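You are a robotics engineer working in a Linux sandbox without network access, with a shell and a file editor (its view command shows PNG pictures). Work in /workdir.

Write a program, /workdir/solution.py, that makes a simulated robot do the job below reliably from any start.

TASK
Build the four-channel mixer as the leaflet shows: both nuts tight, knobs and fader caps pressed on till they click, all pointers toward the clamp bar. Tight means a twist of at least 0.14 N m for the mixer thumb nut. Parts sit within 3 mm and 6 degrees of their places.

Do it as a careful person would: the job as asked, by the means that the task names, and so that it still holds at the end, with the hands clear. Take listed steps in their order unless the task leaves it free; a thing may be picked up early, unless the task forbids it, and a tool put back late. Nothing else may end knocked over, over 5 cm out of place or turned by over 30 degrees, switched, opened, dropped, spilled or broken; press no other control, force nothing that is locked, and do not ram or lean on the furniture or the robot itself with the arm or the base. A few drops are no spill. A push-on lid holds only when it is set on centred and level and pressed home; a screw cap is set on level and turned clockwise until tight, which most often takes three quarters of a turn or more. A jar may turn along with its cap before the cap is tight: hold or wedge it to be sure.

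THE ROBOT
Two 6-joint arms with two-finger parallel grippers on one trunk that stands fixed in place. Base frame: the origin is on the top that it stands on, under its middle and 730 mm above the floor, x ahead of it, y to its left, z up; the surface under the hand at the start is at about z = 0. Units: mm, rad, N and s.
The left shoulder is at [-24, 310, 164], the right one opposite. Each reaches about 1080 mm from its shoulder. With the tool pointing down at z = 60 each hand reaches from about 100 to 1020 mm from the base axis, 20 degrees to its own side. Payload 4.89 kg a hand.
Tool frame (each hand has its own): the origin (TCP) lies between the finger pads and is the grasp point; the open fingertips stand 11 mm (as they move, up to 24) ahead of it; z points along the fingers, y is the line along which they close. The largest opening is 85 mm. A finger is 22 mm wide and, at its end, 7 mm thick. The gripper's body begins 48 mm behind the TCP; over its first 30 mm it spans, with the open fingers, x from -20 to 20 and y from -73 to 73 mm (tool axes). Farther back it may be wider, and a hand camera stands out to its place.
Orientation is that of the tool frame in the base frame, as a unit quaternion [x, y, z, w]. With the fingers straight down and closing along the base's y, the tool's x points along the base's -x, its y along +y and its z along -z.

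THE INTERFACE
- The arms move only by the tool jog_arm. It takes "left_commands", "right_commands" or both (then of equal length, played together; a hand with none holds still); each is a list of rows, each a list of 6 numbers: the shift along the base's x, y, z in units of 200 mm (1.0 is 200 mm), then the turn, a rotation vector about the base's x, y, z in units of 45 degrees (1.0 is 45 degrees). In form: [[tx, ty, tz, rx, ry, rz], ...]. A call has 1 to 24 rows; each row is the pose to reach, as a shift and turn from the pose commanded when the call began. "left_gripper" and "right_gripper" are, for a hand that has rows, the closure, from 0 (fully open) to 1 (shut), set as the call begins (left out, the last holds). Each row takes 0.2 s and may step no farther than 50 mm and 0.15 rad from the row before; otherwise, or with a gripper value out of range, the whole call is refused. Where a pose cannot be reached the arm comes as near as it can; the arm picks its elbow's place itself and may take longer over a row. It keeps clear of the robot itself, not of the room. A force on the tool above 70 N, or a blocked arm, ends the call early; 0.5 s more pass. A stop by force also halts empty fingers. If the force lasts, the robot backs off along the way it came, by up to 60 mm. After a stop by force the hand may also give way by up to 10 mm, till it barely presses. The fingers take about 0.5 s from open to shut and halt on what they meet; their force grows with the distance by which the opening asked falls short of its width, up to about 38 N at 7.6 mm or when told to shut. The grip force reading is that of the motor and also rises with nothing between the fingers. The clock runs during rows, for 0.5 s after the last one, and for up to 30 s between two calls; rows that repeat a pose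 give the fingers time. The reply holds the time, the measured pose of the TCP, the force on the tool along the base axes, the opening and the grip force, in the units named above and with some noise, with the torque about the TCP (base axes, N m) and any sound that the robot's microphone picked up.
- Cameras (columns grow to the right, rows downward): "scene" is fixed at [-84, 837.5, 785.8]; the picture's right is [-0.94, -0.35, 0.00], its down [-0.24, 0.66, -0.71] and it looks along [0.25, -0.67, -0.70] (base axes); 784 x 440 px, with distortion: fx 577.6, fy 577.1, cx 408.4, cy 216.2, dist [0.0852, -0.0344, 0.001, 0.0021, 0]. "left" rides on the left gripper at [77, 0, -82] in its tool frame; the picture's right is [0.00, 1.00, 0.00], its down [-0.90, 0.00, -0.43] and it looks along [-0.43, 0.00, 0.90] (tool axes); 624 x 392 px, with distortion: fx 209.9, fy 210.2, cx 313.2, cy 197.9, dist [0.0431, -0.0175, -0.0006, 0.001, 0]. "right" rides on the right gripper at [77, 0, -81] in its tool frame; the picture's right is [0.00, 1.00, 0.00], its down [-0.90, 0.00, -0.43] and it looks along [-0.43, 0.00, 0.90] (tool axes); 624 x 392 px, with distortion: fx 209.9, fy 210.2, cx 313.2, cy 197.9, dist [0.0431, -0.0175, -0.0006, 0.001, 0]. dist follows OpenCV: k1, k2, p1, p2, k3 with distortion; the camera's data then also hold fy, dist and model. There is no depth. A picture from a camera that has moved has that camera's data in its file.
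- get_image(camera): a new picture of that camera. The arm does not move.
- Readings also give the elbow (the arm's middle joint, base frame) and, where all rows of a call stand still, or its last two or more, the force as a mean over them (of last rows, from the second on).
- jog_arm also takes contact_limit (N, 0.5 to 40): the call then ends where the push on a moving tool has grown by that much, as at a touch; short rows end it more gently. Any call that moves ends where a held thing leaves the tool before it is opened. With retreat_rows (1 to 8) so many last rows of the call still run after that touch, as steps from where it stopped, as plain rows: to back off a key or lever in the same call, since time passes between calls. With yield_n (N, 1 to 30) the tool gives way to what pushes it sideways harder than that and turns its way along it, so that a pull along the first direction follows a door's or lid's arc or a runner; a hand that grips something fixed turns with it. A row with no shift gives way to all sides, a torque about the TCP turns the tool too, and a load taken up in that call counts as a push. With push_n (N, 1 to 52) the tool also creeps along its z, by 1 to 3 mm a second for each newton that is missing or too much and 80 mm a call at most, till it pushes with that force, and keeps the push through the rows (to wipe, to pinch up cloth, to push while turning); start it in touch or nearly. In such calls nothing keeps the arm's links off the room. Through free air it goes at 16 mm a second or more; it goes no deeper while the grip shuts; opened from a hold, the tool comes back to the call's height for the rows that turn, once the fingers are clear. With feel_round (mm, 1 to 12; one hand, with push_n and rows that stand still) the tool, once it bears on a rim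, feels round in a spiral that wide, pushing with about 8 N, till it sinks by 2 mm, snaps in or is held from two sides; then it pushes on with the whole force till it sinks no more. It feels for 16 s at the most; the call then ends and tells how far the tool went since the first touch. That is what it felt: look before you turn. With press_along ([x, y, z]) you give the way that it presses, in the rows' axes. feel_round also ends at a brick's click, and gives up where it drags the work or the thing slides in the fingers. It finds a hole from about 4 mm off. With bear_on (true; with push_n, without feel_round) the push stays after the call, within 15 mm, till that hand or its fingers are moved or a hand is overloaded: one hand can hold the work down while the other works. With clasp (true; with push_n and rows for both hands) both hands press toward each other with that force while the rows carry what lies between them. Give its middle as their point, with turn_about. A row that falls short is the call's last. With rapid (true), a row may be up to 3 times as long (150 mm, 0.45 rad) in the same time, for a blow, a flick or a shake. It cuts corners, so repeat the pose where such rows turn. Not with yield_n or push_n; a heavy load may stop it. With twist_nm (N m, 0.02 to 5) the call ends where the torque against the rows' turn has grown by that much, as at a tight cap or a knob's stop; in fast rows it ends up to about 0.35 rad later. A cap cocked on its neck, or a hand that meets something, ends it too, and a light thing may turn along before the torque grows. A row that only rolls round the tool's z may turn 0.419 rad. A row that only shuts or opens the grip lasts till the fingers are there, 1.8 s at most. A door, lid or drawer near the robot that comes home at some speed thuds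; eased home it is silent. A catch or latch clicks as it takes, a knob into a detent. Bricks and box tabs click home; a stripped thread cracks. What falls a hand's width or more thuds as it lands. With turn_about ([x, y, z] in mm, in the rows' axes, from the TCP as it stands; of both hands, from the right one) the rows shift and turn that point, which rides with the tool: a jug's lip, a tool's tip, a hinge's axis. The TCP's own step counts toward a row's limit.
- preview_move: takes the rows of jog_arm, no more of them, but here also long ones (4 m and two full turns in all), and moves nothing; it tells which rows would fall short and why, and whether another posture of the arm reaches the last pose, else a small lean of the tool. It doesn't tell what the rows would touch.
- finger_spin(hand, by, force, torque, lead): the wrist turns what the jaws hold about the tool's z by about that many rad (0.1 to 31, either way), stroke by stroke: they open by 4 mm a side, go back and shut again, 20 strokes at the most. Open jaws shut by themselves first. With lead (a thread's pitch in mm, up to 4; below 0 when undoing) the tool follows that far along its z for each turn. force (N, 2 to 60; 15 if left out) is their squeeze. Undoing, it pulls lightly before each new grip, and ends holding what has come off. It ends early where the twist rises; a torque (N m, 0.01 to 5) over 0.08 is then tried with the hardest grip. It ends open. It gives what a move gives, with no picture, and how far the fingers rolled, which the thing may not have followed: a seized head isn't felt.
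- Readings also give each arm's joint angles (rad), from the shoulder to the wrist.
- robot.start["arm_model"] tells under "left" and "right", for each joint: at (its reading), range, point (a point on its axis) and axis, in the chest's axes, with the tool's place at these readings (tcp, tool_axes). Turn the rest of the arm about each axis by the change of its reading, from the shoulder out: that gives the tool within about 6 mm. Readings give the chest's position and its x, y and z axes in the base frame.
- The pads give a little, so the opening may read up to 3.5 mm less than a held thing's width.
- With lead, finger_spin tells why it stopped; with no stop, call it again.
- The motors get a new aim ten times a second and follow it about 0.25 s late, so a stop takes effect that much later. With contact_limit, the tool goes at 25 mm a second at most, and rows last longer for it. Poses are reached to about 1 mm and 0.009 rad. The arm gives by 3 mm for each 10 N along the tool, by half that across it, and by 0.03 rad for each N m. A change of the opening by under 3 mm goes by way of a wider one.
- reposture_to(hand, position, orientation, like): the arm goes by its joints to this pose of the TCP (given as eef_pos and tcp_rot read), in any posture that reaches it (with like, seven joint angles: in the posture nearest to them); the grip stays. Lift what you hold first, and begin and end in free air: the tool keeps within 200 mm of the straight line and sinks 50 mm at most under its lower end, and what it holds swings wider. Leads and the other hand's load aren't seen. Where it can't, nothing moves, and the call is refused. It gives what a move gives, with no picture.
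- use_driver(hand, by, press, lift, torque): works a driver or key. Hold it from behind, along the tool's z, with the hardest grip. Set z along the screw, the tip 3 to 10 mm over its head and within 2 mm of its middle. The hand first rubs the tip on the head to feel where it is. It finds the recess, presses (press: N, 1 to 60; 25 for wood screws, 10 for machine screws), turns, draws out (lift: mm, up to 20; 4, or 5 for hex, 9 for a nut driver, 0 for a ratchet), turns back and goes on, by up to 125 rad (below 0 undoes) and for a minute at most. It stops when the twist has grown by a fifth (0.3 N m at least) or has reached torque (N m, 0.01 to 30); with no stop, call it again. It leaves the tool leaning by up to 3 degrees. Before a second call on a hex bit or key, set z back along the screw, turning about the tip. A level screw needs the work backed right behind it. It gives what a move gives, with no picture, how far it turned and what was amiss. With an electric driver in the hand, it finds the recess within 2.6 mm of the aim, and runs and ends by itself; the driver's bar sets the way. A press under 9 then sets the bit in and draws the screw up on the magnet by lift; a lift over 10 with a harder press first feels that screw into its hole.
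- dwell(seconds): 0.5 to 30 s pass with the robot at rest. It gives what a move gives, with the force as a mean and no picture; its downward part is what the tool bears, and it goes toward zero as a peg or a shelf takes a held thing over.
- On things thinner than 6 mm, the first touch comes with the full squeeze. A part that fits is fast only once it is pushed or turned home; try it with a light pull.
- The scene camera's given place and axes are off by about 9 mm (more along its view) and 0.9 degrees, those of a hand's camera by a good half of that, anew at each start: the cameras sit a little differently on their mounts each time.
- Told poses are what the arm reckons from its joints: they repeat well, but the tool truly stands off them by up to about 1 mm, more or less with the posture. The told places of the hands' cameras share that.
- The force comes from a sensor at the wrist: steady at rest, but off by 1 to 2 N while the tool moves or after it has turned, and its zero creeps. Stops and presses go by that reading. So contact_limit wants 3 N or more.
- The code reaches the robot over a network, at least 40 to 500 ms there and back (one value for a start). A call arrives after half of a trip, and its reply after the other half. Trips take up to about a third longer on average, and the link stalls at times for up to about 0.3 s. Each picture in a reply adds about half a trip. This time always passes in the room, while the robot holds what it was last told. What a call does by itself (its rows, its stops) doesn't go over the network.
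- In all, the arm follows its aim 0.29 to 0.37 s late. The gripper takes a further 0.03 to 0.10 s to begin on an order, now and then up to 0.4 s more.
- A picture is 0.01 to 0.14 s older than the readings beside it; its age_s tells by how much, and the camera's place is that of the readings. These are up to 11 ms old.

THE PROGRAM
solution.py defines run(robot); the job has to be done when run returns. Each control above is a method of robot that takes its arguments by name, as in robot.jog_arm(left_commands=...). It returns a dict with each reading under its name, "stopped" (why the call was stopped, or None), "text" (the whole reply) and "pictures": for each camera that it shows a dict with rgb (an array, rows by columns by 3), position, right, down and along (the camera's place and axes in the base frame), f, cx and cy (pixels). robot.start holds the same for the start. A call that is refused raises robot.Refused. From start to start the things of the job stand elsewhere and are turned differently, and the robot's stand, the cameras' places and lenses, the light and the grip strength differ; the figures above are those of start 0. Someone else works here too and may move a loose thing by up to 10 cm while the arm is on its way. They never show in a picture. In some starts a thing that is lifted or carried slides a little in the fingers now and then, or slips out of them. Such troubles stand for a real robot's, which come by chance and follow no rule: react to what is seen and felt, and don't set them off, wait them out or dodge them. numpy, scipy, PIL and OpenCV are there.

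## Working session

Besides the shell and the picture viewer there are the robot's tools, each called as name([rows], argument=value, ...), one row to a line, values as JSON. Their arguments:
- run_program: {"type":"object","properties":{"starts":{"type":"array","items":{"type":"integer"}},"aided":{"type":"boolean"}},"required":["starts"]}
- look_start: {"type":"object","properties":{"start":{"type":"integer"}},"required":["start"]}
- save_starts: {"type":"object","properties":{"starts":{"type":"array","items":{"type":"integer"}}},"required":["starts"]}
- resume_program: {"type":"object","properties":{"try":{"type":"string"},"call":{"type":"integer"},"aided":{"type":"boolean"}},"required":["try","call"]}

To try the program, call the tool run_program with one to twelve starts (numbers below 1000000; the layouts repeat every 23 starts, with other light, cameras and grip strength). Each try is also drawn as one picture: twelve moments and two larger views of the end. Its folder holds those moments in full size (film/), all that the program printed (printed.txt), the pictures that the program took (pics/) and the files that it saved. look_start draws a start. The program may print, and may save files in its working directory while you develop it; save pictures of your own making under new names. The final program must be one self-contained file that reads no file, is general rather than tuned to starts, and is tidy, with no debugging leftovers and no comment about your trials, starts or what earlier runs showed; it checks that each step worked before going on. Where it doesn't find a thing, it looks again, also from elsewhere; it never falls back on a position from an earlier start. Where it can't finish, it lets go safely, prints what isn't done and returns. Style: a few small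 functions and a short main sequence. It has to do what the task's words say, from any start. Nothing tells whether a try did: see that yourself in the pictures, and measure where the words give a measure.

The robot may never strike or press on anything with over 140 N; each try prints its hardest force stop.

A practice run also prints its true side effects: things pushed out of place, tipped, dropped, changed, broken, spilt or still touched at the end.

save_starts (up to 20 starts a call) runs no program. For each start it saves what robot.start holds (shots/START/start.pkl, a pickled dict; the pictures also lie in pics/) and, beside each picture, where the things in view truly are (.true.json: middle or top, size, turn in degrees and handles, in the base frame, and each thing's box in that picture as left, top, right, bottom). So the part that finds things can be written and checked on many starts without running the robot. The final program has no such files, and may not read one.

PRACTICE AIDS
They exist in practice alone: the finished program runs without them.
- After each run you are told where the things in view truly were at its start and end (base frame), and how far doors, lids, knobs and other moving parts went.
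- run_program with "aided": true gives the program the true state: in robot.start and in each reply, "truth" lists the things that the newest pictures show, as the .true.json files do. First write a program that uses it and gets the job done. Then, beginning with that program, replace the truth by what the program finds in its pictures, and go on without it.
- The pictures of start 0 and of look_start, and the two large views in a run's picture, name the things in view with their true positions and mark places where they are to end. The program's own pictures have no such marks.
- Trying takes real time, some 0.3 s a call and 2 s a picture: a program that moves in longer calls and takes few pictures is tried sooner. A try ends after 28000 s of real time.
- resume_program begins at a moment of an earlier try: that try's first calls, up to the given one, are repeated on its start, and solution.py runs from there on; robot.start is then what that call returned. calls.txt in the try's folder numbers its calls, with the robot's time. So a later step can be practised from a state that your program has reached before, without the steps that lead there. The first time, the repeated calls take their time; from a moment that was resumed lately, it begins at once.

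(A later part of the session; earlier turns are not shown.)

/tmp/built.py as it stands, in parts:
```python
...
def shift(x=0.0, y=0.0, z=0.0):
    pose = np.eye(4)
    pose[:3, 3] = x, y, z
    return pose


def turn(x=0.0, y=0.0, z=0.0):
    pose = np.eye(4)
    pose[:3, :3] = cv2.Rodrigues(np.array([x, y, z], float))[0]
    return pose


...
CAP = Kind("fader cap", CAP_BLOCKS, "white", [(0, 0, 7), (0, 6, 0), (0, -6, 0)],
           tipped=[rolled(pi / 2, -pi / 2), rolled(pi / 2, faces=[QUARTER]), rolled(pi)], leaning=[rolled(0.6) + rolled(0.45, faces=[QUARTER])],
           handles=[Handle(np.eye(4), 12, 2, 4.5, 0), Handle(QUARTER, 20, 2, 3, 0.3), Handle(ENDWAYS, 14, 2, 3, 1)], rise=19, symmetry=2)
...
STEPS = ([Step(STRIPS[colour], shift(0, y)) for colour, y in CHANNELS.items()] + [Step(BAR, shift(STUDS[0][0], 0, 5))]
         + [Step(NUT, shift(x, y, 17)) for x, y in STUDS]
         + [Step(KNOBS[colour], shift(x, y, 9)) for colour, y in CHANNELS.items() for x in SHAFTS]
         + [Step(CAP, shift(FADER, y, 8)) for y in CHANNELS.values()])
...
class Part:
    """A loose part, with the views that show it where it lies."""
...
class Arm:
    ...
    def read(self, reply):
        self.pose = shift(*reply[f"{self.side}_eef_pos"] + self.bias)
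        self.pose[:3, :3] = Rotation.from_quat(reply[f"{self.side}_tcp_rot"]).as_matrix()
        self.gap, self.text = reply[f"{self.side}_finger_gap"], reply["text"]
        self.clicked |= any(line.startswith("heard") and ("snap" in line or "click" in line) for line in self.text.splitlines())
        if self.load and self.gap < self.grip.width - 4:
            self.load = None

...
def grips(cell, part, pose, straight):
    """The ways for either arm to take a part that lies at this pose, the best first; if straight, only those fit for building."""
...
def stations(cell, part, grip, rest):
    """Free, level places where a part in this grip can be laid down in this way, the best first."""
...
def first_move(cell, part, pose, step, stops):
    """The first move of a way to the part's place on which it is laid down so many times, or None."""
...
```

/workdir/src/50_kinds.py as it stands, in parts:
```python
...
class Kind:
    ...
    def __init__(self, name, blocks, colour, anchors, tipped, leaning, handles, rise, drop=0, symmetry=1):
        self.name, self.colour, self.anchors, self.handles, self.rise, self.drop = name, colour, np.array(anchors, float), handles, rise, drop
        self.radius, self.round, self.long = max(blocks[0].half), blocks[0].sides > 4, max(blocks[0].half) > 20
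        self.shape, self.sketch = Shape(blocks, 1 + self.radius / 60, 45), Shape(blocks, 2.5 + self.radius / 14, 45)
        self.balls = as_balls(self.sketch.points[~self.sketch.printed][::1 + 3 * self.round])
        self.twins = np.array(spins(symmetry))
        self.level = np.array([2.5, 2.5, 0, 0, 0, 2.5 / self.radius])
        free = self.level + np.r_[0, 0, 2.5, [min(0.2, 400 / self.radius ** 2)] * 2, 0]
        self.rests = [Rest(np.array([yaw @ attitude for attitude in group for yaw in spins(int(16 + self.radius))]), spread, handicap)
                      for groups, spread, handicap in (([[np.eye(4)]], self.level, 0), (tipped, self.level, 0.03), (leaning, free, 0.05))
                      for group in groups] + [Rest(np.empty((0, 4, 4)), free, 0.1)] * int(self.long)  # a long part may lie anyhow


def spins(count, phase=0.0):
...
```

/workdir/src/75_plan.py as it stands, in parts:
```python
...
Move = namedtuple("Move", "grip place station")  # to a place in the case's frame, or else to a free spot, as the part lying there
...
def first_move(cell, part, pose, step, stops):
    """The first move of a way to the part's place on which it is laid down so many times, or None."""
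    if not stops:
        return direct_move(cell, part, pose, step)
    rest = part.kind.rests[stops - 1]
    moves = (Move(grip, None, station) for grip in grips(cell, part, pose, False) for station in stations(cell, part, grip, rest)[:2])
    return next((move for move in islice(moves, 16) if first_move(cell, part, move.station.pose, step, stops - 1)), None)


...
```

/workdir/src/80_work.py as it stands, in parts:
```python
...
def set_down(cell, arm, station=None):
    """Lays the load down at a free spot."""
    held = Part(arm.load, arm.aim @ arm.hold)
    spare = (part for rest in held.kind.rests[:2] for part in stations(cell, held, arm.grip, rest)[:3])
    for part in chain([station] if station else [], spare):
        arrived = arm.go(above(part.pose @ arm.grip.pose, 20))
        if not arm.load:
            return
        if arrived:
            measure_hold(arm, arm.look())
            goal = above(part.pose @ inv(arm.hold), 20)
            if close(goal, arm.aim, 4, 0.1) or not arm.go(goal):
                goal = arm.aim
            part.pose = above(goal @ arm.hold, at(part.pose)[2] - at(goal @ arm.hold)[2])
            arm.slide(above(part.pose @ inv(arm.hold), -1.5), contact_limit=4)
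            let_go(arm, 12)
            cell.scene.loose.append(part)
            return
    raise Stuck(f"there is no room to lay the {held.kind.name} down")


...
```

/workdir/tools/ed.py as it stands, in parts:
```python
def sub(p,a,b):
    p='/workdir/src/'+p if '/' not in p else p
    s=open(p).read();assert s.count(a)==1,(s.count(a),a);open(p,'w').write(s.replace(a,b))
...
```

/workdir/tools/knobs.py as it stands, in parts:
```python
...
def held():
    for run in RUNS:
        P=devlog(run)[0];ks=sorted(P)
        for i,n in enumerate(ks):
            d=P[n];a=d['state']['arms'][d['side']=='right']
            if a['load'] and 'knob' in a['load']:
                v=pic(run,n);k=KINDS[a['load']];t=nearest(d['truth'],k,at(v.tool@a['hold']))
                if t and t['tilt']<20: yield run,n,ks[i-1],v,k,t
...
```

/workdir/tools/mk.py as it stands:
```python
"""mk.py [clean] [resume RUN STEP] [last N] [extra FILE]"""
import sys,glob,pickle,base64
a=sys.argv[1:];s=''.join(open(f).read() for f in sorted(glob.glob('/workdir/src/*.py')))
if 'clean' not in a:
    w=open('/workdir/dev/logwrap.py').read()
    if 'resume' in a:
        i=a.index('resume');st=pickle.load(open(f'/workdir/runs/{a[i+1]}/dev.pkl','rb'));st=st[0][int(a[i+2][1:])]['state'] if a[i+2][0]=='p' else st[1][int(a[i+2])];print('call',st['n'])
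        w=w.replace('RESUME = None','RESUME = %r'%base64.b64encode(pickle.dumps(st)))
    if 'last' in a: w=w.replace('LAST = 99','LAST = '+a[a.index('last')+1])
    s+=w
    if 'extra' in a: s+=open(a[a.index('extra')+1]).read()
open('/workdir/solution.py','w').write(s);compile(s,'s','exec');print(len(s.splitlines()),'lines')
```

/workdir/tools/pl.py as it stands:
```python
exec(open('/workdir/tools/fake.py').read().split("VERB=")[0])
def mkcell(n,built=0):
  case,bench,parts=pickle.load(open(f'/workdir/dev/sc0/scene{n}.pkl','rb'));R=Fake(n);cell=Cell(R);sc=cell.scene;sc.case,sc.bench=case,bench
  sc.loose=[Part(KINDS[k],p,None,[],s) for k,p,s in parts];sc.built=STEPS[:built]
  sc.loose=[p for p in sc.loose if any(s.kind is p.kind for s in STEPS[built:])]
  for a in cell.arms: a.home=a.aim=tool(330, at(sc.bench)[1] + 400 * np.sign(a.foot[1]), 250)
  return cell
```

```bash
cd /workdir && cat tools/mc.py; nproc; ps aux | grep python | head
```

```text
"""mc.py KIND N SEED [tip]: planner coverage over random poses"""
exec(open('/workdir/tools/pl.py').read())
name,N,seed=sys.argv[1],int(sys.argv[2]),int(sys.argv[3]);rng=np.random.default_rng(seed);tip='tip' in sys.argv
bad=0;T=[]
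for i in range(N):
    n=int(rng.choice([0,5,6,8,9]));idx=int(rng.choice([j for j,s in enumerate(STEPS) if name in s.kind.name]));step=STEPS[idx];kind=step.kind
    cell=mkcell(n,idx);sc=cell.scene;sc.loose=[]
    while True:
        rest=kind.rests[int(rng.choice([j for j,r in enumerate(kind.rests) if r.handicap==0.03]))] if tip else kind.rests[0]
        P=rest.turns[rng.integers(len(rest.turns))].copy();P[:2,3]=rng.uniform((20,-150),(495,540)) if name=='strip' else rng.uniform((20,-560),(495,120))
        g=sc.ground(kind,P[None],1)[0]
        if np.ptp(g)>1 or g[0]>10 or g[0]<-5: continue
        P[2,3]=0;P[2,3]=g[0]-apply(P,kind.shape.corners)[:,2].min()
        if room_around(carried(above(P,22)[None],kind.balls),sc.fixtures())[0]>12: break
    part=Part(kind,P,rest);sc.loose=[part];t=time.time();hops=[]
    for k in range(5):
        m=plan(cell,part,step)
        if not m or m.station is None: break
        hops.append(('drag' if not m.grip.width else 'st'));part=m.station;sc.loose=[part]
    T.append(time.time()-t)
    if not m or m.station is not None: bad+=1;print('NOPLAN',kind.name,idx,'casey',CY[n],at(P).round(),'yaw %.0f'%np.degrees(heading(P)),P[:3,2].round(1),hops,'%.0fs'%T[-1],flush=True)
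print(name,'tip' if tip else '','bad',bad,'of',N,'time mean %.0f max %.0f'%(np.mean(T),max(T)))
2
agent     7060  0.0  0.0   4320  2688 ?        S    05:13   0:00 grep python
```

```bash
cd /workdir && cat tools/pl.py; cat > /tmp/d1.py <<'E'
exec(open('/workdir/tools/pl.py').read())
cell=mkcell(5,17);sc=cell.scene;step=STEPS[17];kind=CAP
for P in (shift(434,-373,7)@turn(z=radians(101))@turn(x=pi), shift(300,-250,16)@turn(z=radians(101))@turn(x=pi)):
    part=Part(kind,P,kind.rests[3]);sc.loose=[part]
    t=time.time();G=grips(cell,part,P,False);print(len(G),'grips',time.time()-t)
    for g in G:
        t=time.time();S=stations(cell,part,g,kind.rests[1]);S2=stations(cell,part,g,kind.rests[2])
        if S or S2: print(g.arm.side,g.width,'c%.1f'%g.cost,'lean',np.degrees(np.arccos(-(P@g.pose)[2,2])).round(),len(S),len(S2),[bool(first_move(cell,part,s.pose,step,1)) for s in S[:2]],[bool(first_move(cell,part,s.pose,step,1)) for s in S2[:2]],'%.1fs'%(time.time()-t))
E
python /tmp/d1.py
```

```text
exec(open('/workdir/tools/fake.py').read().split("VERB=")[0])
def mkcell(n,built=0):
  case,bench,parts=pickle.load(open(f'/workdir/dev/sc0/scene{n}.pkl','rb'));R=Fake(n);cell=Cell(R);sc=cell.scene;sc.case,sc.bench=case,bench
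  sc.loose=[Part(KINDS[k],p,None,[],s) for k,p,s in parts];sc.built=STEPS[:built]
  sc.loose=[p for p in sc.loose if any(s.kind is p.kind for s in STEPS[built:])]
  for a in cell.arms: a.home=a.aim=tool(330, at(sc.bench)[1] + 400 * np.sign(a.foot[1]), 250)
  return cell
29 grips 0.8344643115997314
right 12 c3.7 lean 45.0 0 3 [] [False, True] 4.4s
right 12 c4.1 lean 60.0 0 14 [] [True, True] 3.8s
right 12 c5.3 lean 46.0 0 2 [] [True, True] 4.9s
right 12 c5.7 lean 46.0 0 3 [] [False, True] 6.3s
right 12 c5.7 lean 46.0 0 1 [] [True] 2.9s
right 12 c5.7 lean 60.0 0 13 [] [True, True] 3.3s
right 12 c5.8 lean 60.0 0 17 [] [True, True] 3.6s
59 grips 0.8144724369049072
right 12 c3.7 lean 45.0 0 3 [] [False, True] 4.5s
left 12 c4.7 lean 45.0 0 7 [] [True, False] 9.5s
right 12 c5.4 lean 46.0 0 1 [] [True] 2.6s
right 12 c5.4 lean 46.0 0 2 [] [True, True] 4.7s
left 12 c6.3 lean 46.0 0 5 [] [True, False] 9.4s
left 12 c6.4 lean 46.0 0 5 [] [True, True] 4.5s
```

```bash
cd /workdir && cp -r src /workdir/dev/src_024 && python - <<'E'
exec(open('tools/ed.py').read())
sub('src/75_plan.py','''    rest = part.kind.rests[stops - 1]
    moves = (Move(grip, None, station) for grip in grips(cell, part, pose, False) for station in stations(cell, part, grip, rest)[:2])
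''','''    ways = product(grips(cell, part, pose, False), part.kind.sideways if stops > 1 else part.kind.rests[:1])
    moves = (Move(grip, None, station) for grip, rest in ways for station in stations(cell, part, grip, rest)[:2])
''')
sub('src/50_kinds.py','''# a long part may lie anyhow
''','''# a long part may lie anyhow
        self.sideways = [rest for rest in self.rests[1:1 + len(tipped)] if rest.turns[0, 2, 2] > -0.5]
''')
sub('src/80_work.py','for rest in held.kind.rests[:2] for','for rest in held.kind.rests[:1] + held.kind.sideways for')
E
(python tools/mc.py cap 25 3 tip > /tmp/m3.txt 2>&1 &) ; (python tools/mc.py nut 25 4 tip > /tmp/m4.txt 2>&1 &) ; python tools/mk.py
```

```text
1549 lines
```

run_program(starts=[5,12,13,15,18,20,22,16], aided=true)

```text
start 5: the program ran to its end; ended at 1151 s after 515 calls; force stops 1, the hardest at 70 N; side effects: none; picture: runs/025_start5/film.png
truly, at the start (base frame, mm): red channel strip middle [258.0, 376.0, 35.0], turned 167.0 degrees; yellow channel strip middle [293.0, 145.0, 35.0], turned -91.0 degrees; green channel strip middle [334.0, 394.0, 34.0], turned 166.0 degrees; blue channel strip middle [293.0, 213.0, 35.0], turned -92.0 degrees; clamp bar middle [138.0, 21.0, 5.0], turned -106.0 degrees; mixer thumb nut middle [340.0, -307.0, 16.0], turned -42.0 degrees; mixer thumb nut middle [277.0, -291.0, 16.0], turned -91.0 degrees; red mixer knob middle [91.0, -211.0, 9.0], turned 57.0 degrees; red mixer knob middle [481.0, 1.0, 9.0], turned 77.0 degrees; yellow mixer knob middle [476.0, -345.0, 9.0], turned 2.0 degrees; yellow mixer knob middle [458.0, -120.0, 9.0], turned -86.0 degrees; green mixer knob middle [406.0, -340.0, 9.0], turned 92.0 degrees; green mixer knob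 middle [209.0, -357.0, 18.0], turned -106.0 degrees; blue mixer knob middle [235.0, -415.0, 18.0], turned -13.0 degrees; blue mixer knob middle [414.0, -231.0, 8.0], turned -88.0 degrees; fader cap middle [307.0, -503.0, 7.0], turned -106.0 degrees
truly, at the end (base frame, mm): red channel strip middle [295.0, 39.0, 46.0], turned -90.0 degrees; yellow channel strip middle [294.0, 1.0, 46.0], turned -90.0 degrees; green channel strip middle [294.0, -36.0, 46.0], turned -90.0 degrees; blue channel strip middle [293.0, -74.0, 46.0], turned -91.0 degrees; clamp bar middle [353.0, -19.0, 59.0], turned -90.0 degrees; mixer thumb nut middle [353.0, -114.0, 71.0], turned -72.0 degrees; mixer thumb nut middle [355.0, 78.0, 71.0], turned -139.0 degrees; red mixer knob middle [327.0, 39.0, 63.0], turned -88.0 degrees; red mixer knob middle [294.0, 39.0, 63.0], turned -90.0 degrees; yellow mixer knob middle [326.0, 1.0, 63.0], turned -92.0 degrees; yellow mixer knob middle [293.0, 1.0, 63.0], turned -90.0 degrees; green mixer knob middle [293.0, -36.0, 63.0], turned -90.0 degrees; green mixer knob middle [326.0, -36.0, 63.0], turned -90.0 degrees; blue mixer knob middle [325.0, -75.0, 63.0], turned -91.0 degrees; blue mixer knob middle [292.0, -74.0, 63.0], turned -92.0 degrees; fader cap middle [259.0, 40.0, 62.0], turned -88.0 degrees
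The mixer is built.
calls 515 clock 1150.4 cpu 189

start 12: the program ran to its end; ended at 961 s after 461 calls; force stops 0; side effects: none; picture: runs/025_start12/film.png
truly, at the start (base frame, mm): red channel strip middle [293.0, 331.0, 35.0], turned -88.0 degrees; yellow channel strip middle [293.0, 195.0, 35.0], turned -91.0 degrees; green channel strip middle [331.0, 528.0, 26.0], turned 145.0 degrees; blue channel strip middle [178.0, 267.0, 33.0], turned -82.0 degrees; clamp bar middle [217.0, -230.0, 14.0], turned -90.0 degrees; mixer thumb nut middle [388.0, -234.0, 16.0], turned -178.0 degrees; mixer thumb nut middle [444.0, -102.0, 7.0], turned -109.0 degrees; red mixer knob middle [471.0, -265.0, 9.0], turned 149.0 degrees; red mixer knob middle [431.0, -212.0, 9.0], turned -57.0 degrees; yellow mixer knob middle [108.0, 64.0, 9.0], turned -92.0 degrees; yellow mixer knob middle [477.0, -308.0, 9.0], turned -174.0 degrees; green mixer knob middle [452.0, -21.0, 9.0], turned 37.0 degrees; green mixer knob middle [490.0, -52.0, 9.0], turned -43.0 degrees; blue mixer knob middle [441.0, -351.0, 9.0], turned -50.0 degrees; blue mixer knob middle [132.0, -181.0, 9.0], turned 113.0 degrees; fader cap middle [428.0, -423.0, 7.0], turned -14.0 degrees
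truly, at the end (base frame, mm): red channel strip middle [295.0, 90.0, 46.0], turned -92.0 degrees; yellow channel strip middle [294.0, 53.0, 46.0], turned -92.0 degrees; green channel strip middle [292.0, 15.0, 46.0], turned -92.0 degrees; blue channel strip middle [291.0, -23.0, 46.0], turned -92.0 degrees; clamp bar middle [353.0, 32.0, 59.0], turned -92.0 degrees; mixer thumb nut middle [356.0, 127.0, 71.0], turned 146.0 degrees; mixer thumb nut middle [349.0, -65.0, 71.0], turned -135.0 degrees; red mixer knob middle [294.0, 90.0, 63.0], turned -91.0 degrees; red mixer knob middle [327.0, 89.0, 63.0], turned -92.0 degrees; yellow mixer knob middle [326.0, 52.0, 63.0], turned -93.0 degrees; yellow mixer knob middle [293.0, 53.0, 63.0], turned -92.0 degrees; green mixer knob middle [324.0, 14.0, 63.0], turned -92.0 degrees; green mixer knob middle [291.0, 15.0, 63.0], turned -93.0 degrees; blue mixer knob middle [290.0, -23.0, 63.0], turned -91.0 degrees; blue mixer knob middle [323.0, -24.0, 63.0], turned -91.0 degrees; fader cap middle [259.0, 91.0, 62.0], turned -91.0 degrees
The mixer is built.
calls 461 clock 961.0 cpu 117

start 13: the program ran to its end; ended at 914 s after 463 calls; force stops 0; side effects: none; picture: runs/025_start13/film.png
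truly, at the start (base frame, mm): red channel strip middle [293.0, 331.0, 35.0], turned -88.0 degrees; yellow channel strip middle [293.0, 195.0, 35.0], turned -91.0 degrees; green channel strip middle [300.0, 465.0, 31.0], turned 0.0 degrees; blue channel strip middle [293.0, 263.0, 35.0], turned -92.0 degrees; clamp bar middle [217.0, -230.0, 14.0], turned -90.0 degrees; mixer thumb nut middle [105.0, -145.0, 7.0], turned -156.0 degrees; mixer thumb nut middle [449.0, -167.0, 7.0], turned -147.0 degrees; red mixer knob middle [492.0, -356.0, 9.0], turned 92.0 degrees; red mixer knob middle [187.0, -418.0, 9.0], turned 90.0 degrees; yellow mixer knob middle [476.0, -18.0, 9.0], turned 95.0 degrees; yellow mixer knob middle [404.0, -246.0, 9.0], turned -158.0 degrees; green mixer knob middle [353.0, -209.0, 18.0], turned -91.0 degrees; green mixer knob middle [115.0, -14.0, 9.0], turned 10.0 degrees; blue mixer knob middle [209.0, -464.0, 9.0], turned -149.0 degrees; blue mixer knob middle [360.0, -313.0, 18.0], turned -140.0 degrees; fader cap middle [435.0, -412.0, 7.0], turned 132.0 degrees
truly, at the end (base frame, mm): red channel strip middle [294.0, 92.0, 46.0], turned -92.0 degrees; yellow channel strip middle [293.0, 54.0, 46.0], turned -92.0 degrees; green channel strip middle [291.0, 16.0, 46.0], turned -92.0 degrees; blue channel strip middle [290.0, -22.0, 46.0], turned -92.0 degrees; clamp bar middle [352.0, 33.0, 59.0], turned -93.0 degrees; mixer thumb nut middle [356.0, 128.0, 71.0], turned 157.0 degrees; mixer thumb nut middle [348.0, -63.0, 71.0], turned 174.0 degrees; red mixer knob middle [293.0, 92.0, 63.0], turned -92.0 degrees; red mixer knob middle [326.0, 91.0, 63.0], turned -94.0 degrees; yellow mixer knob middle [325.0, 53.0, 63.0], turned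 -91.0 degrees; yellow mixer knob middle [292.0, 54.0, 63.0], turned -92.0 degrees; green mixer knob middle [290.0, 16.0, 63.0], turned -92.0 degrees; green mixer knob middle [323.0, 15.0, 63.0], turned -94.0 degrees; blue mixer knob middle [289.0, -22.0, 63.0], turned -93.0 degrees; blue mixer knob middle [322.0, -23.0, 63.0], turned -92.0 degrees; fader cap middle [255.0, 17.0, 62.0], turned 91.0 degrees
The mixer is built.
calls 463 clock 914.4 cpu 123

start 15: the program ran to its end; ended at 1112 s after 537 calls; force stops 0; side effects: none; picture: runs/025_start15/film.png
truly, at the start (base frame, mm): red channel strip middle [293.0, 331.0, 35.0], turned -88.0 degrees; yellow channel strip middle [293.0, 195.0, 35.0], turned -91.0 degrees; green channel strip middle [264.0, 449.0, 33.0], turned -165.0 degrees; blue channel strip middle [315.0, 259.0, 35.0], turned 87.0 degrees; clamp bar middle [217.0, -230.0, 14.0], turned -90.0 degrees; mixer thumb nut middle [483.0, -81.0, 7.0], turned 167.0 degrees; mixer thumb nut middle [168.0, -288.0, 7.0], turned -74.0 degrees; red mixer knob middle [110.0, -249.0, 9.0], turned 65.0 degrees; red mixer knob middle [269.0, -216.0, 18.0], turned 84.0 degrees; yellow mixer knob middle [101.0, -81.0, 9.0], turned -169.0 degrees; yellow mixer knob middle [424.0, -322.0, 9.0], turned -57.0 degrees; green mixer knob middle [436.0, -222.0, 9.0], turned -26.0 degrees; green mixer knob middle [429.0, 29.0, 9.0], turned 127.0 degrees; blue mixer knob middle [175.0, -33.0, 8.0], turned -103.0 degrees; blue mixer knob middle [335.0, -345.0, 18.0], turned -127.0 degrees; fader cap middle [106.0, 37.0, 7.0], turned -140.0 degrees
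truly, at the end (base frame, mm): red channel strip middle [293.0, 89.0, 46.0], turned -91.0 degrees; yellow channel strip middle [292.0, 50.0, 46.0], turned -90.0 degrees; green channel strip middle [292.0, 13.0, 46.0], turned -91.0 degrees; blue channel strip middle [292.0, -26.0, 46.0], turned -91.0 degrees; clamp bar middle [352.0, 31.0, 59.0], turned -91.0 degrees; mixer thumb nut middle [352.0, -65.0, 71.0], turned 115.0 degrees; mixer thumb nut middle [353.0, 127.0, 71.0], turned -96.0 degrees; red mixer knob middle [292.0, 89.0, 63.0], turned -90.0 degrees; red mixer knob middle [325.0, 88.0, 63.0], turned -93.0 degrees; yellow mixer knob middle [324.0, 50.0, 63.0], turned -91.0 degrees; yellow mixer knob middle [291.0, 50.0, 63.0], turned -88.0 degrees; green mixer knob middle [291.0, 13.0, 63.0], turned -91.0 degrees; green mixer knob middle [324.0, 13.0, 63.0], turned -91.0 degrees; blue mixer knob middle [291.0, -26.0, 63.0], turned -90.0 degrees; blue mixer knob middle [324.0, -26.0, 63.0], turned -90.0 degrees; fader cap middle [256.0, -25.0, 62.0], turned -90.0 degrees
The mixer is built.
calls 537 clock 1112.0 cpu 187

start 18: the program did not end by itself; ended at 275 s after 140 calls; force stops 0; side effects: none; picture: runs/025_start18/film.png
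truly, at the start (base frame, mm): red channel strip middle [293.0, 331.0, 35.0], turned -88.0 degrees; yellow channel strip middle [293.0, 195.0, 35.0], turned -91.0 degrees; green channel strip middle [243.0, 425.0, 35.0], turned -61.0 degrees; blue channel strip middle [293.0, 263.0, 35.0], turned -92.0 degrees; clamp bar middle [217.0, -230.0, 14.0], turned -90.0 degrees; mixer thumb nut middle [333.0, -227.0, 16.0], turned -70.0 degrees; mixer thumb nut middle [282.0, -363.0, 16.0], turned -30.0 degrees; red mixer knob middle [450.0, -381.0, 9.0], turned 64.0 degrees; red mixer knob middle [216.0, -390.0, 8.0], turned -7.0 degrees; yellow mixer knob middle [153.0, -299.0, 9.0], turned -154.0 degrees; yellow mixer knob middle [435.0, 8.0, 9.0], turned -99.0 degrees; green mixer knob middle [286.0, -306.0, 18.0], turned -102.0 degrees; green mixer knob middle [432.0, -114.0, 9.0], turned 98.0 degrees; blue mixer knob middle [141.0, -26.0, 9.0], turned -142.0 degrees; fader cap middle [182.0, -73.0, 7.0], turned -179.0 degrees; fader cap middle [326.0, -332.0, 16.0], turned 92.0 degrees
truly, at the end (base frame, mm): red channel strip middle [292.0, 89.0, 46.0], turned -90.0 degrees; yellow channel strip middle [292.0, 51.0, 46.0], turned -90.0 degrees; green channel strip middle [229.0, 352.0, 27.0], turned -122.0 degrees; blue channel strip middle [293.0, 263.0, 35.0], turned -92.0 degrees; clamp bar middle [217.0, -230.0, 14.0], turned -90.0 degrees; mixer thumb nut middle [333.0, -227.0, 16.0], turned -70.0 degrees; mixer thumb nut middle [282.0, -363.0, 16.0], turned -30.0 degrees; red mixer knob middle [450.0, -381.0, 9.0], turned 64.0 degrees; red mixer knob middle [216.0, -390.0, 8.0], turned -7.0 degrees; yellow mixer knob middle [153.0, -299.0, 9.0],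 turned -154.0 degrees; yellow mixer knob middle [435.0, 8.0, 9.0], turned -99.0 degrees; green mixer knob middle [286.0, -306.0, 18.0], turned -102.0 degrees; green mixer knob middle [432.0, -114.0, 9.0], turned 98.0 degrees; blue mixer knob middle [141.0, -26.0, 9.0], turned -142.0 degrees; fader cap middle [182.0, -73.0, 7.0], turned -179.0 degrees; fader cap middle [91.0, -179.0, 7.0], turned -164.0 degrees

start 20: the program ran to its end; ended at 891 s after 413 calls; force stops 0; side effects: none; picture: runs/025_start20/film.png
truly, at the start (base frame, mm): red channel strip middle [293.0, 331.0, 35.0], turned -88.0 degrees; yellow channel strip middle [293.0, 195.0, 35.0], turned -91.0 degrees; green channel strip middle [247.0, 409.0, 35.0], turned -76.0 degrees; blue channel strip middle [293.0, 263.0, 35.0], turned -92.0 degrees; clamp bar middle [131.0, -100.0, 5.0], turned 93.0 degrees; mixer thumb nut middle [249.0, -192.0, 16.0], turned 92.0 degrees; mixer thumb nut middle [458.0, -89.0, 7.0], turned -93.0 degrees; red mixer knob middle [172.0, -193.0, 9.0], turned 70.0 degrees; red mixer knob middle [338.0, -424.0, 9.0], turned 100.0 degrees; yellow mixer knob middle [407.0, 34.0, 9.0], turned -49.0 degrees; green mixer knob middle [327.0, -267.0, 18.0], turned -117.0 degrees; green mixer knob middle [181.0, -118.0, 9.0], turned -129.0 degrees; blue mixer knob middle [443.0, -358.0, 9.0], turned 41.0 degrees; blue mixer knob middle [322.0, -319.0, 18.0], turned -72.0 degrees; fader cap middle [286.0, -215.0, 16.0], turned 159.0 degrees; fader cap middle [325.0, -468.0, 7.0], turned 86.0 degrees
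truly, at the end (base frame, mm): red channel strip middle [294.0, 89.0, 46.0], turned -90.0 degrees; yellow channel strip middle [294.0, 50.0, 46.0], turned -90.0 degrees; green channel strip middle [294.0, 12.0, 46.0], turned -90.0 degrees; blue channel strip middle [294.0, -26.0, 46.0], turned -90.0 degrees; clamp bar middle [354.0, 32.0, 59.0], turned 90.0 degrees; mixer thumb nut middle [354.0, 127.0, 71.0], turned 54.0 degrees; mixer thumb nut middle [354.0, -65.0, 71.0], turned -132.0 degrees; red mixer knob middle [293.0, 89.0, 63.0], turned -90.0 degrees; red mixer knob middle [326.0, 89.0, 63.0], turned -92.0 degrees; yellow mixer knob middle [293.0, 50.0, 63.0], turned -89.0 degrees; yellow mixer knob middle [326.0, 50.0, 63.0], turned -89.0 degrees; green mixer knob middle [326.0, 12.0, 63.0], turned -89.0 degrees; green mixer knob middle [293.0, 12.0, 63.0], turned -90.0 degrees; blue mixer knob middle [326.0, -26.0, 63.0], turned -90.0 degrees; blue mixer knob middle [293.0, -26.0, 63.0], turned -90.0 degrees; fader cap middle [258.0, 89.0, 62.0], turned 88.0 degrees
The mixer is built.
calls 413 clock 891.1 cpu 105

start 22: the program ran to its end; ended at 1208 s after 530 calls; force stops 0; side effects: none; picture: runs/025_start22/film.png
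truly, at the start (base frame, mm): red channel strip middle [343.0, 420.0, 35.0], turned 174.0 degrees; yellow channel strip middle [293.0, 195.0, 35.0], turned -91.0 degrees; green channel strip middle [227.0, 406.0, 35.0], turned -102.0 degrees; blue channel strip middle [204.0, 292.0, 35.0], turned 91.0 degrees; clamp bar middle [75.0, -192.0, 5.0], turned 127.0 degrees; mixer thumb nut middle [252.0, -217.0, 16.0], turned -14.0 degrees; mixer thumb nut middle [410.0, -297.0, 7.0], turned 172.0 degrees; red mixer knob middle [262.0, -318.0, 18.0], turned 37.0 degrees; red mixer knob middle [481.0, -379.0, 9.0], turned 162.0 degrees; yellow mixer knob middle [416.0, -241.0, 8.0], turned 88.0 degrees; yellow mixer knob middle [182.0, -350.0, 9.0], turned 175.0 degrees; green mixer knob middle [450.0, -47.0, 9.0], turned -99.0 degrees; green mixer knob middle [91.0, 27.0, 9.0], turned 48.0 degrees; blue mixer knob middle [463.0, -304.0, 9.0], turned 12.0 degrees; blue mixer knob middle [475.0, -218.0, 9.0], turned 162.0 degrees; fader cap middle [159.0, 6.0, 7.0], turned -161.0 degrees
truly, at the end (base frame, mm): red channel strip middle [294.0, 89.0, 46.0], turned -90.0 degrees; yellow channel strip middle [294.0, 52.0, 46.0], turned -91.0 degrees; green channel strip middle [293.0, 14.0, 46.0], turned -91.0 degrees; blue channel strip middle [294.0, -25.0, 46.0], turned -90.0 degrees; clamp bar middle [353.0, 32.0, 59.0], turned 89.0 degrees; mixer thumb nut middle [353.0, -64.0, 71.0], turned -48.0 degrees; mixer thumb nut middle [355.0, 128.0, 71.0], turned 140.0 degrees; red mixer knob middle [326.0, 89.0, 63.0], turned -91.0 degrees; red mixer knob middle [293.0, 89.0, 63.0], turned -90.0 degrees; yellow mixer knob middle [293.0, 52.0, 63.0], turned -90.0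 degrees; yellow mixer knob middle [326.0, 51.0, 63.0], turned -88.0 degrees; green mixer knob middle [292.0, 14.0, 63.0], turned -90.0 degrees; green mixer knob middle [325.0, 13.0, 63.0], turned -91.0 degrees; blue mixer knob middle [293.0, -25.0, 63.0], turned -90.0 degrees; blue mixer knob middle [326.0, -25.0, 63.0], turned -90.0 degrees; fader cap middle [258.0, 89.0, 62.0], turned -88.0 degrees
The mixer is built.
calls 530 clock 1207.8 cpu 175

start 16: the program ran to its end; ended at 1222 s after 555 calls; force stops 0; side effects: none; picture: runs/025_start16/film.png
truly, at the start (base frame, mm): red channel strip middle [293.0, 281.0, 35.0], turned -88.0 degrees; yellow channel strip middle [293.0, 145.0, 35.0], turned -91.0 degrees; green channel strip middle [313.0, 424.0, 18.0], turned 90.0 degrees; blue channel strip middle [293.0, 213.0, 35.0], turned -92.0 degrees; clamp bar middle [447.0, -369.0, 5.0], turned 91.0 degrees; mixer thumb nut middle [115.0, -147.0, 7.0], turned -40.0 degrees; mixer thumb nut middle [461.0, -225.0, 7.0], turned 157.0 degrees; red mixer knob middle [165.0, -217.0, 9.0], turned 168.0 degrees; red mixer knob middle [231.0, -407.0, 18.0], turned 173.0 degrees; yellow mixer knob middle [447.0, -142.0, 9.0], turned 32.0 degrees; yellow mixer knob middle [431.0, -13.0, 9.0], turned 124.0 degrees; green mixer knob middle [407.0, -177.0, 9.0], turned -14.0 degrees; green mixer knob middle [132.0, -41.0, 9.0], turned 119.0 degrees; blue mixer knob middle [273.0, -477.0, 9.0], turned -120.0 degrees; blue mixer knob middle [276.0, -345.0, 18.0], turned -11.0 degrees; fader cap middle [345.0, -237.0, 16.0], turned -141.0 degrees
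truly, at the end (base frame, mm): red channel strip middle [292.0, 39.0, 46.0], turned -90.0 degrees; yellow channel strip middle [293.0, 1.0, 46.0], turned -90.0 degrees; green channel strip middle [293.0, -37.0, 46.0], turned -90.0 degrees; blue channel strip middle [292.0, -75.0, 46.0], turned -90.0 degrees; clamp bar middle [353.0, -19.0, 59.0], turned 90.0 degrees; mixer thumb nut middle [353.0, 78.0, 71.0], turned -79.0 degrees; mixer thumb nut middle [352.0, -114.0, 71.0], turned 122.0 degrees; red mixer knob middle [324.0, 39.0, 63.0], turned -91.0 degrees; red mixer knob middle [291.0, 39.0, 63.0], turned -89.0 degrees; yellow mixer knob middle [325.0, 1.0, 63.0], turned -89.0 degrees; yellow mixer knob middle [292.0, 1.0, 63.0], turned -89.0 degrees; green mixer knob middle [325.0, -37.0, 63.0], turned -90.0 degrees; green mixer knob middle [292.0, -37.0, 63.0], turned -90.0 degrees; blue mixer knob middle [291.0, -75.0, 63.0], turned -89.0 degrees; blue mixer knob middle [324.0, -75.0, 63.0], turned -89.0 degrees; fader cap middle [256.0, 38.0, 62.0], turned -89.0 degrees
The mixer is built.
calls 555 clock 1221.8 cpu 174
```

```bash
cd /workdir; ls -la runs/025_start18; cat runs/025_start18/printed.txt; tail -5 runs/025_start18/calls.txt | cut -c1-300; tail -70 runs/025_start18/log.txt | sed -E 's/head pan, tilt: \[[^]]*\]//' | cut -c1-220
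```

```text
total 1696
drwxr-xr-x  4 agent agent    4096 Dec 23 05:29 .
drwxr-xr-x 76 agent agent    4096 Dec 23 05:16 ..
-rw-r--r--  1 agent agent    2709 Jan  1  1970 calls.txt
-rw-r--r--  1 agent agent  105926 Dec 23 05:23 dev.pkl
drwxr-xr-x  2 agent agent    4096 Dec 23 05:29 film
-rw-r--r--  1 agent agent 1495560 Jan  1  1970 film.png
-rw-r--r--  1 agent agent   20248 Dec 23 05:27 log.txt
drwxr-xr-x  2 agent agent    4096 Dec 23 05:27 pics
-rw-r--r--  1 agent agent       0 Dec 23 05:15 printed.txt
-rw-r--r--  1 agent agent   84997 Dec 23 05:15 solution.py
136 269.4 s jog_arm
137 270.7 s jog_arm
138 271.9 s jog_arm
139 274.9 s jog_arm
140 275.0 s get_image
99 PIC left fetch>come_down
   # admit green strip [229.3 363.0 27.6 y-30 t84] s0.47 E(-0.6 0.1 -0.3 y0.0 T83) 
   # review green strip [227.5 365.4 27.6 y-28 t84] s0.50 E(-2.2 2.4 -0.3 y0.0 T83) -> True missing [] (3s cpu)
100 202s l fetch>come_down n=1 [195.5 414.2 64.6 y-126 t41] gap 14.0 F [0.1, 0.0, 0.9] Tz 0.01 
101 204s l fetch contact_limit=8 n=2 [195.1 414.3 42.7 y-126 t41] gap 14.0 F [0.0, 0.3, -0.3] Tz 0.03 
102 205s l fetch g=0.0 n=1 [195.3 414.5 43.0 y-125 t41] gap 10.8 F [0.1, 0.9, 1.0] Tz 0.07 
103 207s l fetch g=14.0 n=2 [194.9 414.2 43.0 y-126 t42] gap 13.5 F [-0.5, 0.0, -0.6] Tz 0.03 
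104 208s l fetch n=2 [195.6 414.2 78.8 y-126 t41] gap 13.5 F [0.2, 0.0, -1.1] Tz -0.04 
   # fetch FAILED (3s cpu)
   # plan green strip [229.3 363.0 27.6 y-30 t84] s0.47 E(-0.6 0.1 -0.3 y0.0 T83) left w8 o20 c11.1 [193.9 410.1 46.6 y-123 t29] -> [148.3 115.0 33.6 y-91 t0] 
105 211s l fetch>come_down>go g=20.0 n=2 [193.5 410.5 82.4 y-123 t29] gap 19.7 F [0.1, 0.4, -1.5] Tz -0.01 
106 PIC left fetch>come_down
   # admit green strip [229.3 363.0 27.6 y-30 t84] s0.47 E(-1.6 1.1 -0.3 y0.0 T83) 
   # review green strip [229.3 363.0 27.6 y-30 t84] s0.47 E(-1.6 1.1 -0.3 y0.0 T83) -> True missing [] 
107 215s l fetch>come_down n=1 [193.5 410.5 82.4 y-123 t29] gap 19.7 F [0.0, 0.5, -1.3] Tz 0.0 left hand out of reach, approached as far as the arm can: row 1 (row 1: the arm would meet the robot's body; short by 14.0 mm
   # fetch FAILED (3s cpu)
   # plan green strip [229.3 363.0 27.6 y-30 t84] s0.47 E(-1.6 1.1 -0.3 y0.0 T83) left w8 o14 c12.1 [196.0 413.7 42.2 y-126 t42] -> [148.3 115.0 33.6 y-91 t0] 
108 218s l fetch>come_down>go g=14.0 n=2 [195.5 414.4 78.1 y-126 t42] gap 13.5 F [0.3, -0.5, -0.6] Tz -0.07 
109 PIC left fetch>come_down
   # admit green strip [230.3 362.2 27.6 y-31 t84] s0.44 E(-0.8 0.3 -0.3 y0.0 T83) 
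   # review green strip [229.3 363.0 27.6 y-30 t84] s0.47 E(-1.6 1.1 -0.3 y0.0 T83) -> True missing [] (3s cpu)
110 222s l fetch>come_down n=1 [197.5 413.0 64.4 y-127 t42] gap 13.5 F [-0.1, 0.4, -0.5] Tz 0.02 
111 224s l fetch contact_limit=8 n=2 [197.4 413.2 42.5 y-127 t42] gap 14.0 F [-1.3, 0.0, 0.9] Tz -0.04 
112 225s l fetch g=0.0 n=1 [197.6 413.3 42.7 y-127 t42] gap 10.8 F [0.0, -0.5, 1.0] Tz 0.03 
113 226s l fetch g=14.0 n=2 [197.7 413.2 42.7 y-126 t42] gap 14.0 F [-0.5, -0.9, -0.1] Tz -0.03 
114 227s l fetch n=2 [197.6 413.0 78.7 y-126 t41] gap 14.0 F [0.1, -0.3, -0.2] Tz -0.05 
   # fetch FAILED (3s cpu)
   # plan green strip [230.3 362.2 27.6 y-31 t84] s0.44 E(-0.8 0.3 -0.3 y0.0 T83) left w8 o20 c12.4 [195.5 409.8 46.6 y-124 t29] -> [148.3 115.0 33.6 y-91 t0] 
115 230s l fetch>come_down>go g=20.0 n=2 [196.0 409.5 82.5 y-124 t29] gap 20.0 F [-0.4, -0.4, -0.9] Tz -0.05 
116 PIC left fetch>come_down
   # admit green strip [230.4 362.1 27.6 y-31 t84] s0.44 E(-1.7 2.3 -0.3 y0.0 T83) 
   # review green strip [230.3 362.2 27.6 y-31 t84] s0.44 E(-1.8 2.3 -0.3 y0.0 T83) -> True missing [] (3s cpu)
117 235s l fetch>come_down n=1 [194.9 409.6 68.6 y-124 t29] gap 20.0 F [-0.1, -0.1, -0.8] Tz 0.0 
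118 236s l fetch contact_limit=8 n=2 [194.8 409.6 46.6 y-124 t29] gap 20.0 F [-0.6, -0.2, 1.0] Tz -0.02 
119 237s l fetch g=0.0 n=1 [195.0 409.7 46.9 y-124 t29] gap 10.8 F [-0.7, 0.4, 1.7] Tz 0.02 
120 239s l fetch g=20.0 n=2 [195.0 409.6 46.9 y-124 t29] gap 20.0 F [-0.6, -0.7, 0.6] Tz -0.07 
121 240s l fetch n=2 [194.9 409.6 82.7 y-124 t29] gap 20.0 F [-0.1, -0.5, -0.2] Tz -0.07 
   # fetch FAILED (3s cpu)
   # plan green strip [230.4 362.1 27.6 y-31 t84] s0.44 E(-1.7 2.3 -0.3 y0.0 T83) left w8 o14 c13.6 [197.8 413.4 42.2 y-127 t42] -> [148.3 115.0 33.6 y-91 t0] 
122 243s l fetch>come_down>go g=14.0 n=2 [196.7 413.2 78.2 y-127 t42] gap 14.0 F [-0.6, -0.5, 1.3] Tz -0.04 
123 PIC left fetch>come_down
   # admit green strip [230.9 362.1 27.6 y-30 t84] s0.50 E(-0.0 1.2 -0.3 y0.0 T83) 
   # review green strip [230.4 362.1 27.6 y-31 t84] s0.44 E(-0.7 1.3 -0.3 y0.0 T83) -> True missing [] (3s cpu)
124 247s l fetch>come_down n=1 [197.2 412.2 63.9 y-126 t42] gap 14.0 F [-0.4, -0.6, 1.0] Tz -0.04 
125 249s l fetch contact_limit=8 n=2 [197.2 411.9 42.5 y-126 t42] gap 14.0 F [0.1, -0.2, 0.0] Tz -0.01 
126 250s l fetch g=0.0 n=1 [197.4 412.1 42.9 y-126 t42] gap 11.1 F [0.4, 0.8, 1.6] Tz 0.05 
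127 251s l fetch g=14.0 n=2 [197.5 412.0 42.9 y-126 t42] gap 14.0 F [0.1, 0.3, 0.2] Tz 0.04 
128 252s l fetch n=2 [197.0 411.7 78.6 y-126 t42] gap 14.0 F [0.6, -0.1, -0.8] Tz -0.06 
   # fetch FAILED (3s cpu)
   # plan green strip [230.9 362.1 27.6 y-30 t84] s0.50 E(-0.0 1.2 -0.3 y0.0 T83) left w8 o20 c13.9 [195.7 409.3 46.6 y-124 t29] -> [148.3 115.0 33.6 y-91 t0] 
129 255s l fetch>come_down>go g=20.0 n=2 [195.3 408.5 82.3 y-124 t29] gap 20.0 F [-0.1, 0.3, -0.7] Tz 0.01 
130 PIC left fetch>come_down
   # admit green strip [230.9 362.1 27.6 y-30 t84] s0.50 E(-1.1 2.2 -0.3 y0.0 T83) 
   # review green strip [230.9 362.1 27.6 y-30 t84] s0.50 E(-1.0 2.2 -0.3 y0.0 T83) -> True missing [] 
131 259s l fetch>come_down n=1 [195.0 408.9 79.3 y-124 t29] gap 20.0 F [0.0, 0.2, -0.5] Tz 0.01 left hand out of reach, approached as far as the arm can: row 1 (row 1: the arm would meet the robot's body; short by 11.0 m
   # fetch FAILED (3s cpu)
   # plan green strip [230.9 362.1 27.6 y-30 t84] s0.50 E(-1.1 2.2 -0.3 y0.0 T83) left w8 o14 c15.1 [197.6 412.9 42.2 y-126 t42] -> [148.3 115.0 33.6 y-91 t0] 
132 262s l fetch>come_down>go g=14.0 n=2 [197.5 413.2 77.8 y-126 t42] gap 14.0 F [-0.5, -0.2, 0.1] Tz 0.02 
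133 PIC left fetch>come_down
   # admit green strip [232.0 360.7 27.6 y-31 t84] s0.48 E(-0.1 0.9 -0.3 y0.0 T83) 
   # review green strip [230.9 362.1 27.6 y-30 t84] s0.50 E(-1.1 2.2 -0.3 y0.0 T83) -> True missing [] (3s cpu)
134 267s l fetch>come_down n=1 [199.0 411.3 63.9 y-127 t42] gap 14.0 F [-0.3, 0.4, 0.0] Tz 0.05 
135 268s l fetch contact_limit=8 n=2 [199.2 411.9 42.1 y-127 t42] gap 14.0 F [0.1, -0.5, 0.1] Tz -0.05 
136 269s l fetch g=0.0 n=1 [199.3 412.1 42.5 y-127 t42] gap 11.1 F [-0.2, 0.7, 1.7] Tz 0.02 
137 271s l fetch g=14.0 n=2 [199.4 412.0 42.4 y-127 t42] gap 14.0 F [0.1, -0.3, -0.1] Tz -0.03 
138 272s l fetch n=2 [199.2 411.6 78.4 y-127 t42] gap 14.0 F [0.2, -0.6, 0.3] Tz -0.08 
   # fetch FAILED (3s cpu)
   # plan green strip [232.0 360.7 27.6 y-31 t84] s0.48 E(-0.1 0.9 -0.3 y0.0 T83) left w8 o20 c15.2 [197.7 408.6 46.6 y-125 t29] -> [148.3 115.0 33.6 y-91 t0] 
139 275s l fetch>come_down>go g=20.0 n=2 [197.4 408.1 82.6 y-124 t29] gap 20.0 F [-0.3, 0.3, -0.5] Tz 0.02 
140 PIC left fetch>come_down
```

```bash
cd /workdir && grep -n -B12 -A12 "70 N (the" runs/025_start5/log.txt | sed -E 's/head pan, tilt: \[[^]]*\]//' | cut -c1-220; cat /tmp/m3.txt /tmp/m4.txt
```

```text
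663-   # review blue knob [318.8 -211.4 17.0 y128 t90] s1.00 E(-0.2 -2.4 0.0 y0.0 T90) -> True missing [] 
664-405 950s r study>go g=0.0 n=7 [246.1 -240.9 99.1 y-60 t25] gap 0.0 F [-1.9, -1.2, 0.7] Tz 0.07 
665-406 PIC right study
666-   # admit blue knob [318.8 -210.2 17.0 y-98 t90] s0.60 E(-0.2 -1.2 0.0 y0.0 T90) 
667-   # review blue knob [318.9 -210.7 17.0 y-97 t90] s0.55 E(-0.1 -1.7 0.0 y0.0 T90) -> True missing [] 
668-   # plan blue knob [318.8 -210.2 17.0 y-98 t90] s0.60 E(-0.2 -1.2 0.0 y0.0 T90) right w15.2 o27.2 c2.5 [330.6 -217.3 40.8 y149 t30] -> [325.6 -294.7 17.5 y-135 t0] 
669-407 958s r fetch>come_down>go g=27.2 n=15 [330.3 -217.3 76.0 y149 t30] gap 26.6 F [0.3, 4.4, -0.4] Tz 0.43 
670-408 PIC right fetch>come_down
671-   # admit blue knob [318.7 -210.4 17.0 y-99 t90] s0.60 E(-0.3 -1.4 0.0 y0.0 T90) 
672-   # review blue knob [318.8 -210.2 17.0 y-98 t90] s0.60 E(-0.2 -1.2 0.0 y0.0 T90) -> True missing [] 
673-409 961s r fetch>come_down n=1 [330.2 -217.2 63.2 y149 t30] gap 26.6 F [0.8, 4.3, 0.0] Tz 0.47 
674-410 963s r fetch contact_limit=8 n=2 [330.1 -217.3 41.4 y149 t30] gap 26.6 F [0.2, 0.0, 0.0] Tz 0.01 
675:411 964s r fetch g=0.0 n=1 [330.6 -216.8 42.0 y149 t30] gap 0.0 F [0.2, -0.2, -0.3] Tz -0.01 stops so far: 1, the hardest at 70 N | stopped in row 1 (right hand): the force on the tool passed its limit at 70 N (the r
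676-412 966s r fetch g=27.2 n=2 [330.7 -216.8 42.2 y149 t30] gap 26.6 F [0.3, -0.3, 0.0] Tz -0.02 stops so far: 1, the hardest at 70 N
677-413 967s r fetch n=2 [330.6 -218.0 76.9 y149 t30] gap 26.6 F [0.1, 0.0, -0.4] Tz -0.02 stops so far: 1, the hardest at 70 N
678-   # fetch FAILED 
679-414 969s r find>go g=0.0 n=3 [330.9 -217.9 171.1 y149 t0] gap 0.0 F [-1.5, 0.3, -0.7] Tz -0.05 stops so far: 1, the hardest at 70 N
680-415 PIC right find
681-   # admit blue knob [268.8 -219.0 16.8 y123 t90] s0.48 E(-0.2 -1.0 -0.2 y0.0 T90) 
682-416 973s r study>go g=0.0 n=6 [202.0 -159.4 85.1 y-150 t26] gap 0.0 F [-0.9, 0.1, -1.0] Tz 0.02 stops so far: 1, the hardest at 70 N
683-417 PIC right study
684-   # admit blue knob [269.0 -218.8 16.8 y-99 t90] s0.57 E(-0.0 -0.8 -0.2 y0.0 T90) 
685-   # review blue knob [268.8 -219.0 16.8 y123 t90] s0.48 E(-0.2 -1.0 -0.2 y0.0 T90) -> True missing [] 
686-418 978s r study>go g=0.0 n=12 [308.1 -252.5 97.6 y60 t26] gap 0.0 F [-0.2, -1.8, 0.3] Tz -0.07 stops so far: 1, the hardest at 70 N
687-419 PIC right study
NOPLAN fader cap 18 casey -118 [ 21. 102.   7.] yaw 101 [ 0.  0. -1.] ['drag', 'drag', 'drag', 'drag', 'drag'] 127s
NOPLAN fader cap 18 casey 32 [ 141. -232.    7.] yaw -72 [-0. -0. -1.] ['drag', 'drag', 'drag', 'drag', 'drag'] 224s
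cap tip bad 2 of 25 time mean 37 max 258
nut tip bad 0 of 25 time mean 37 max 220
```

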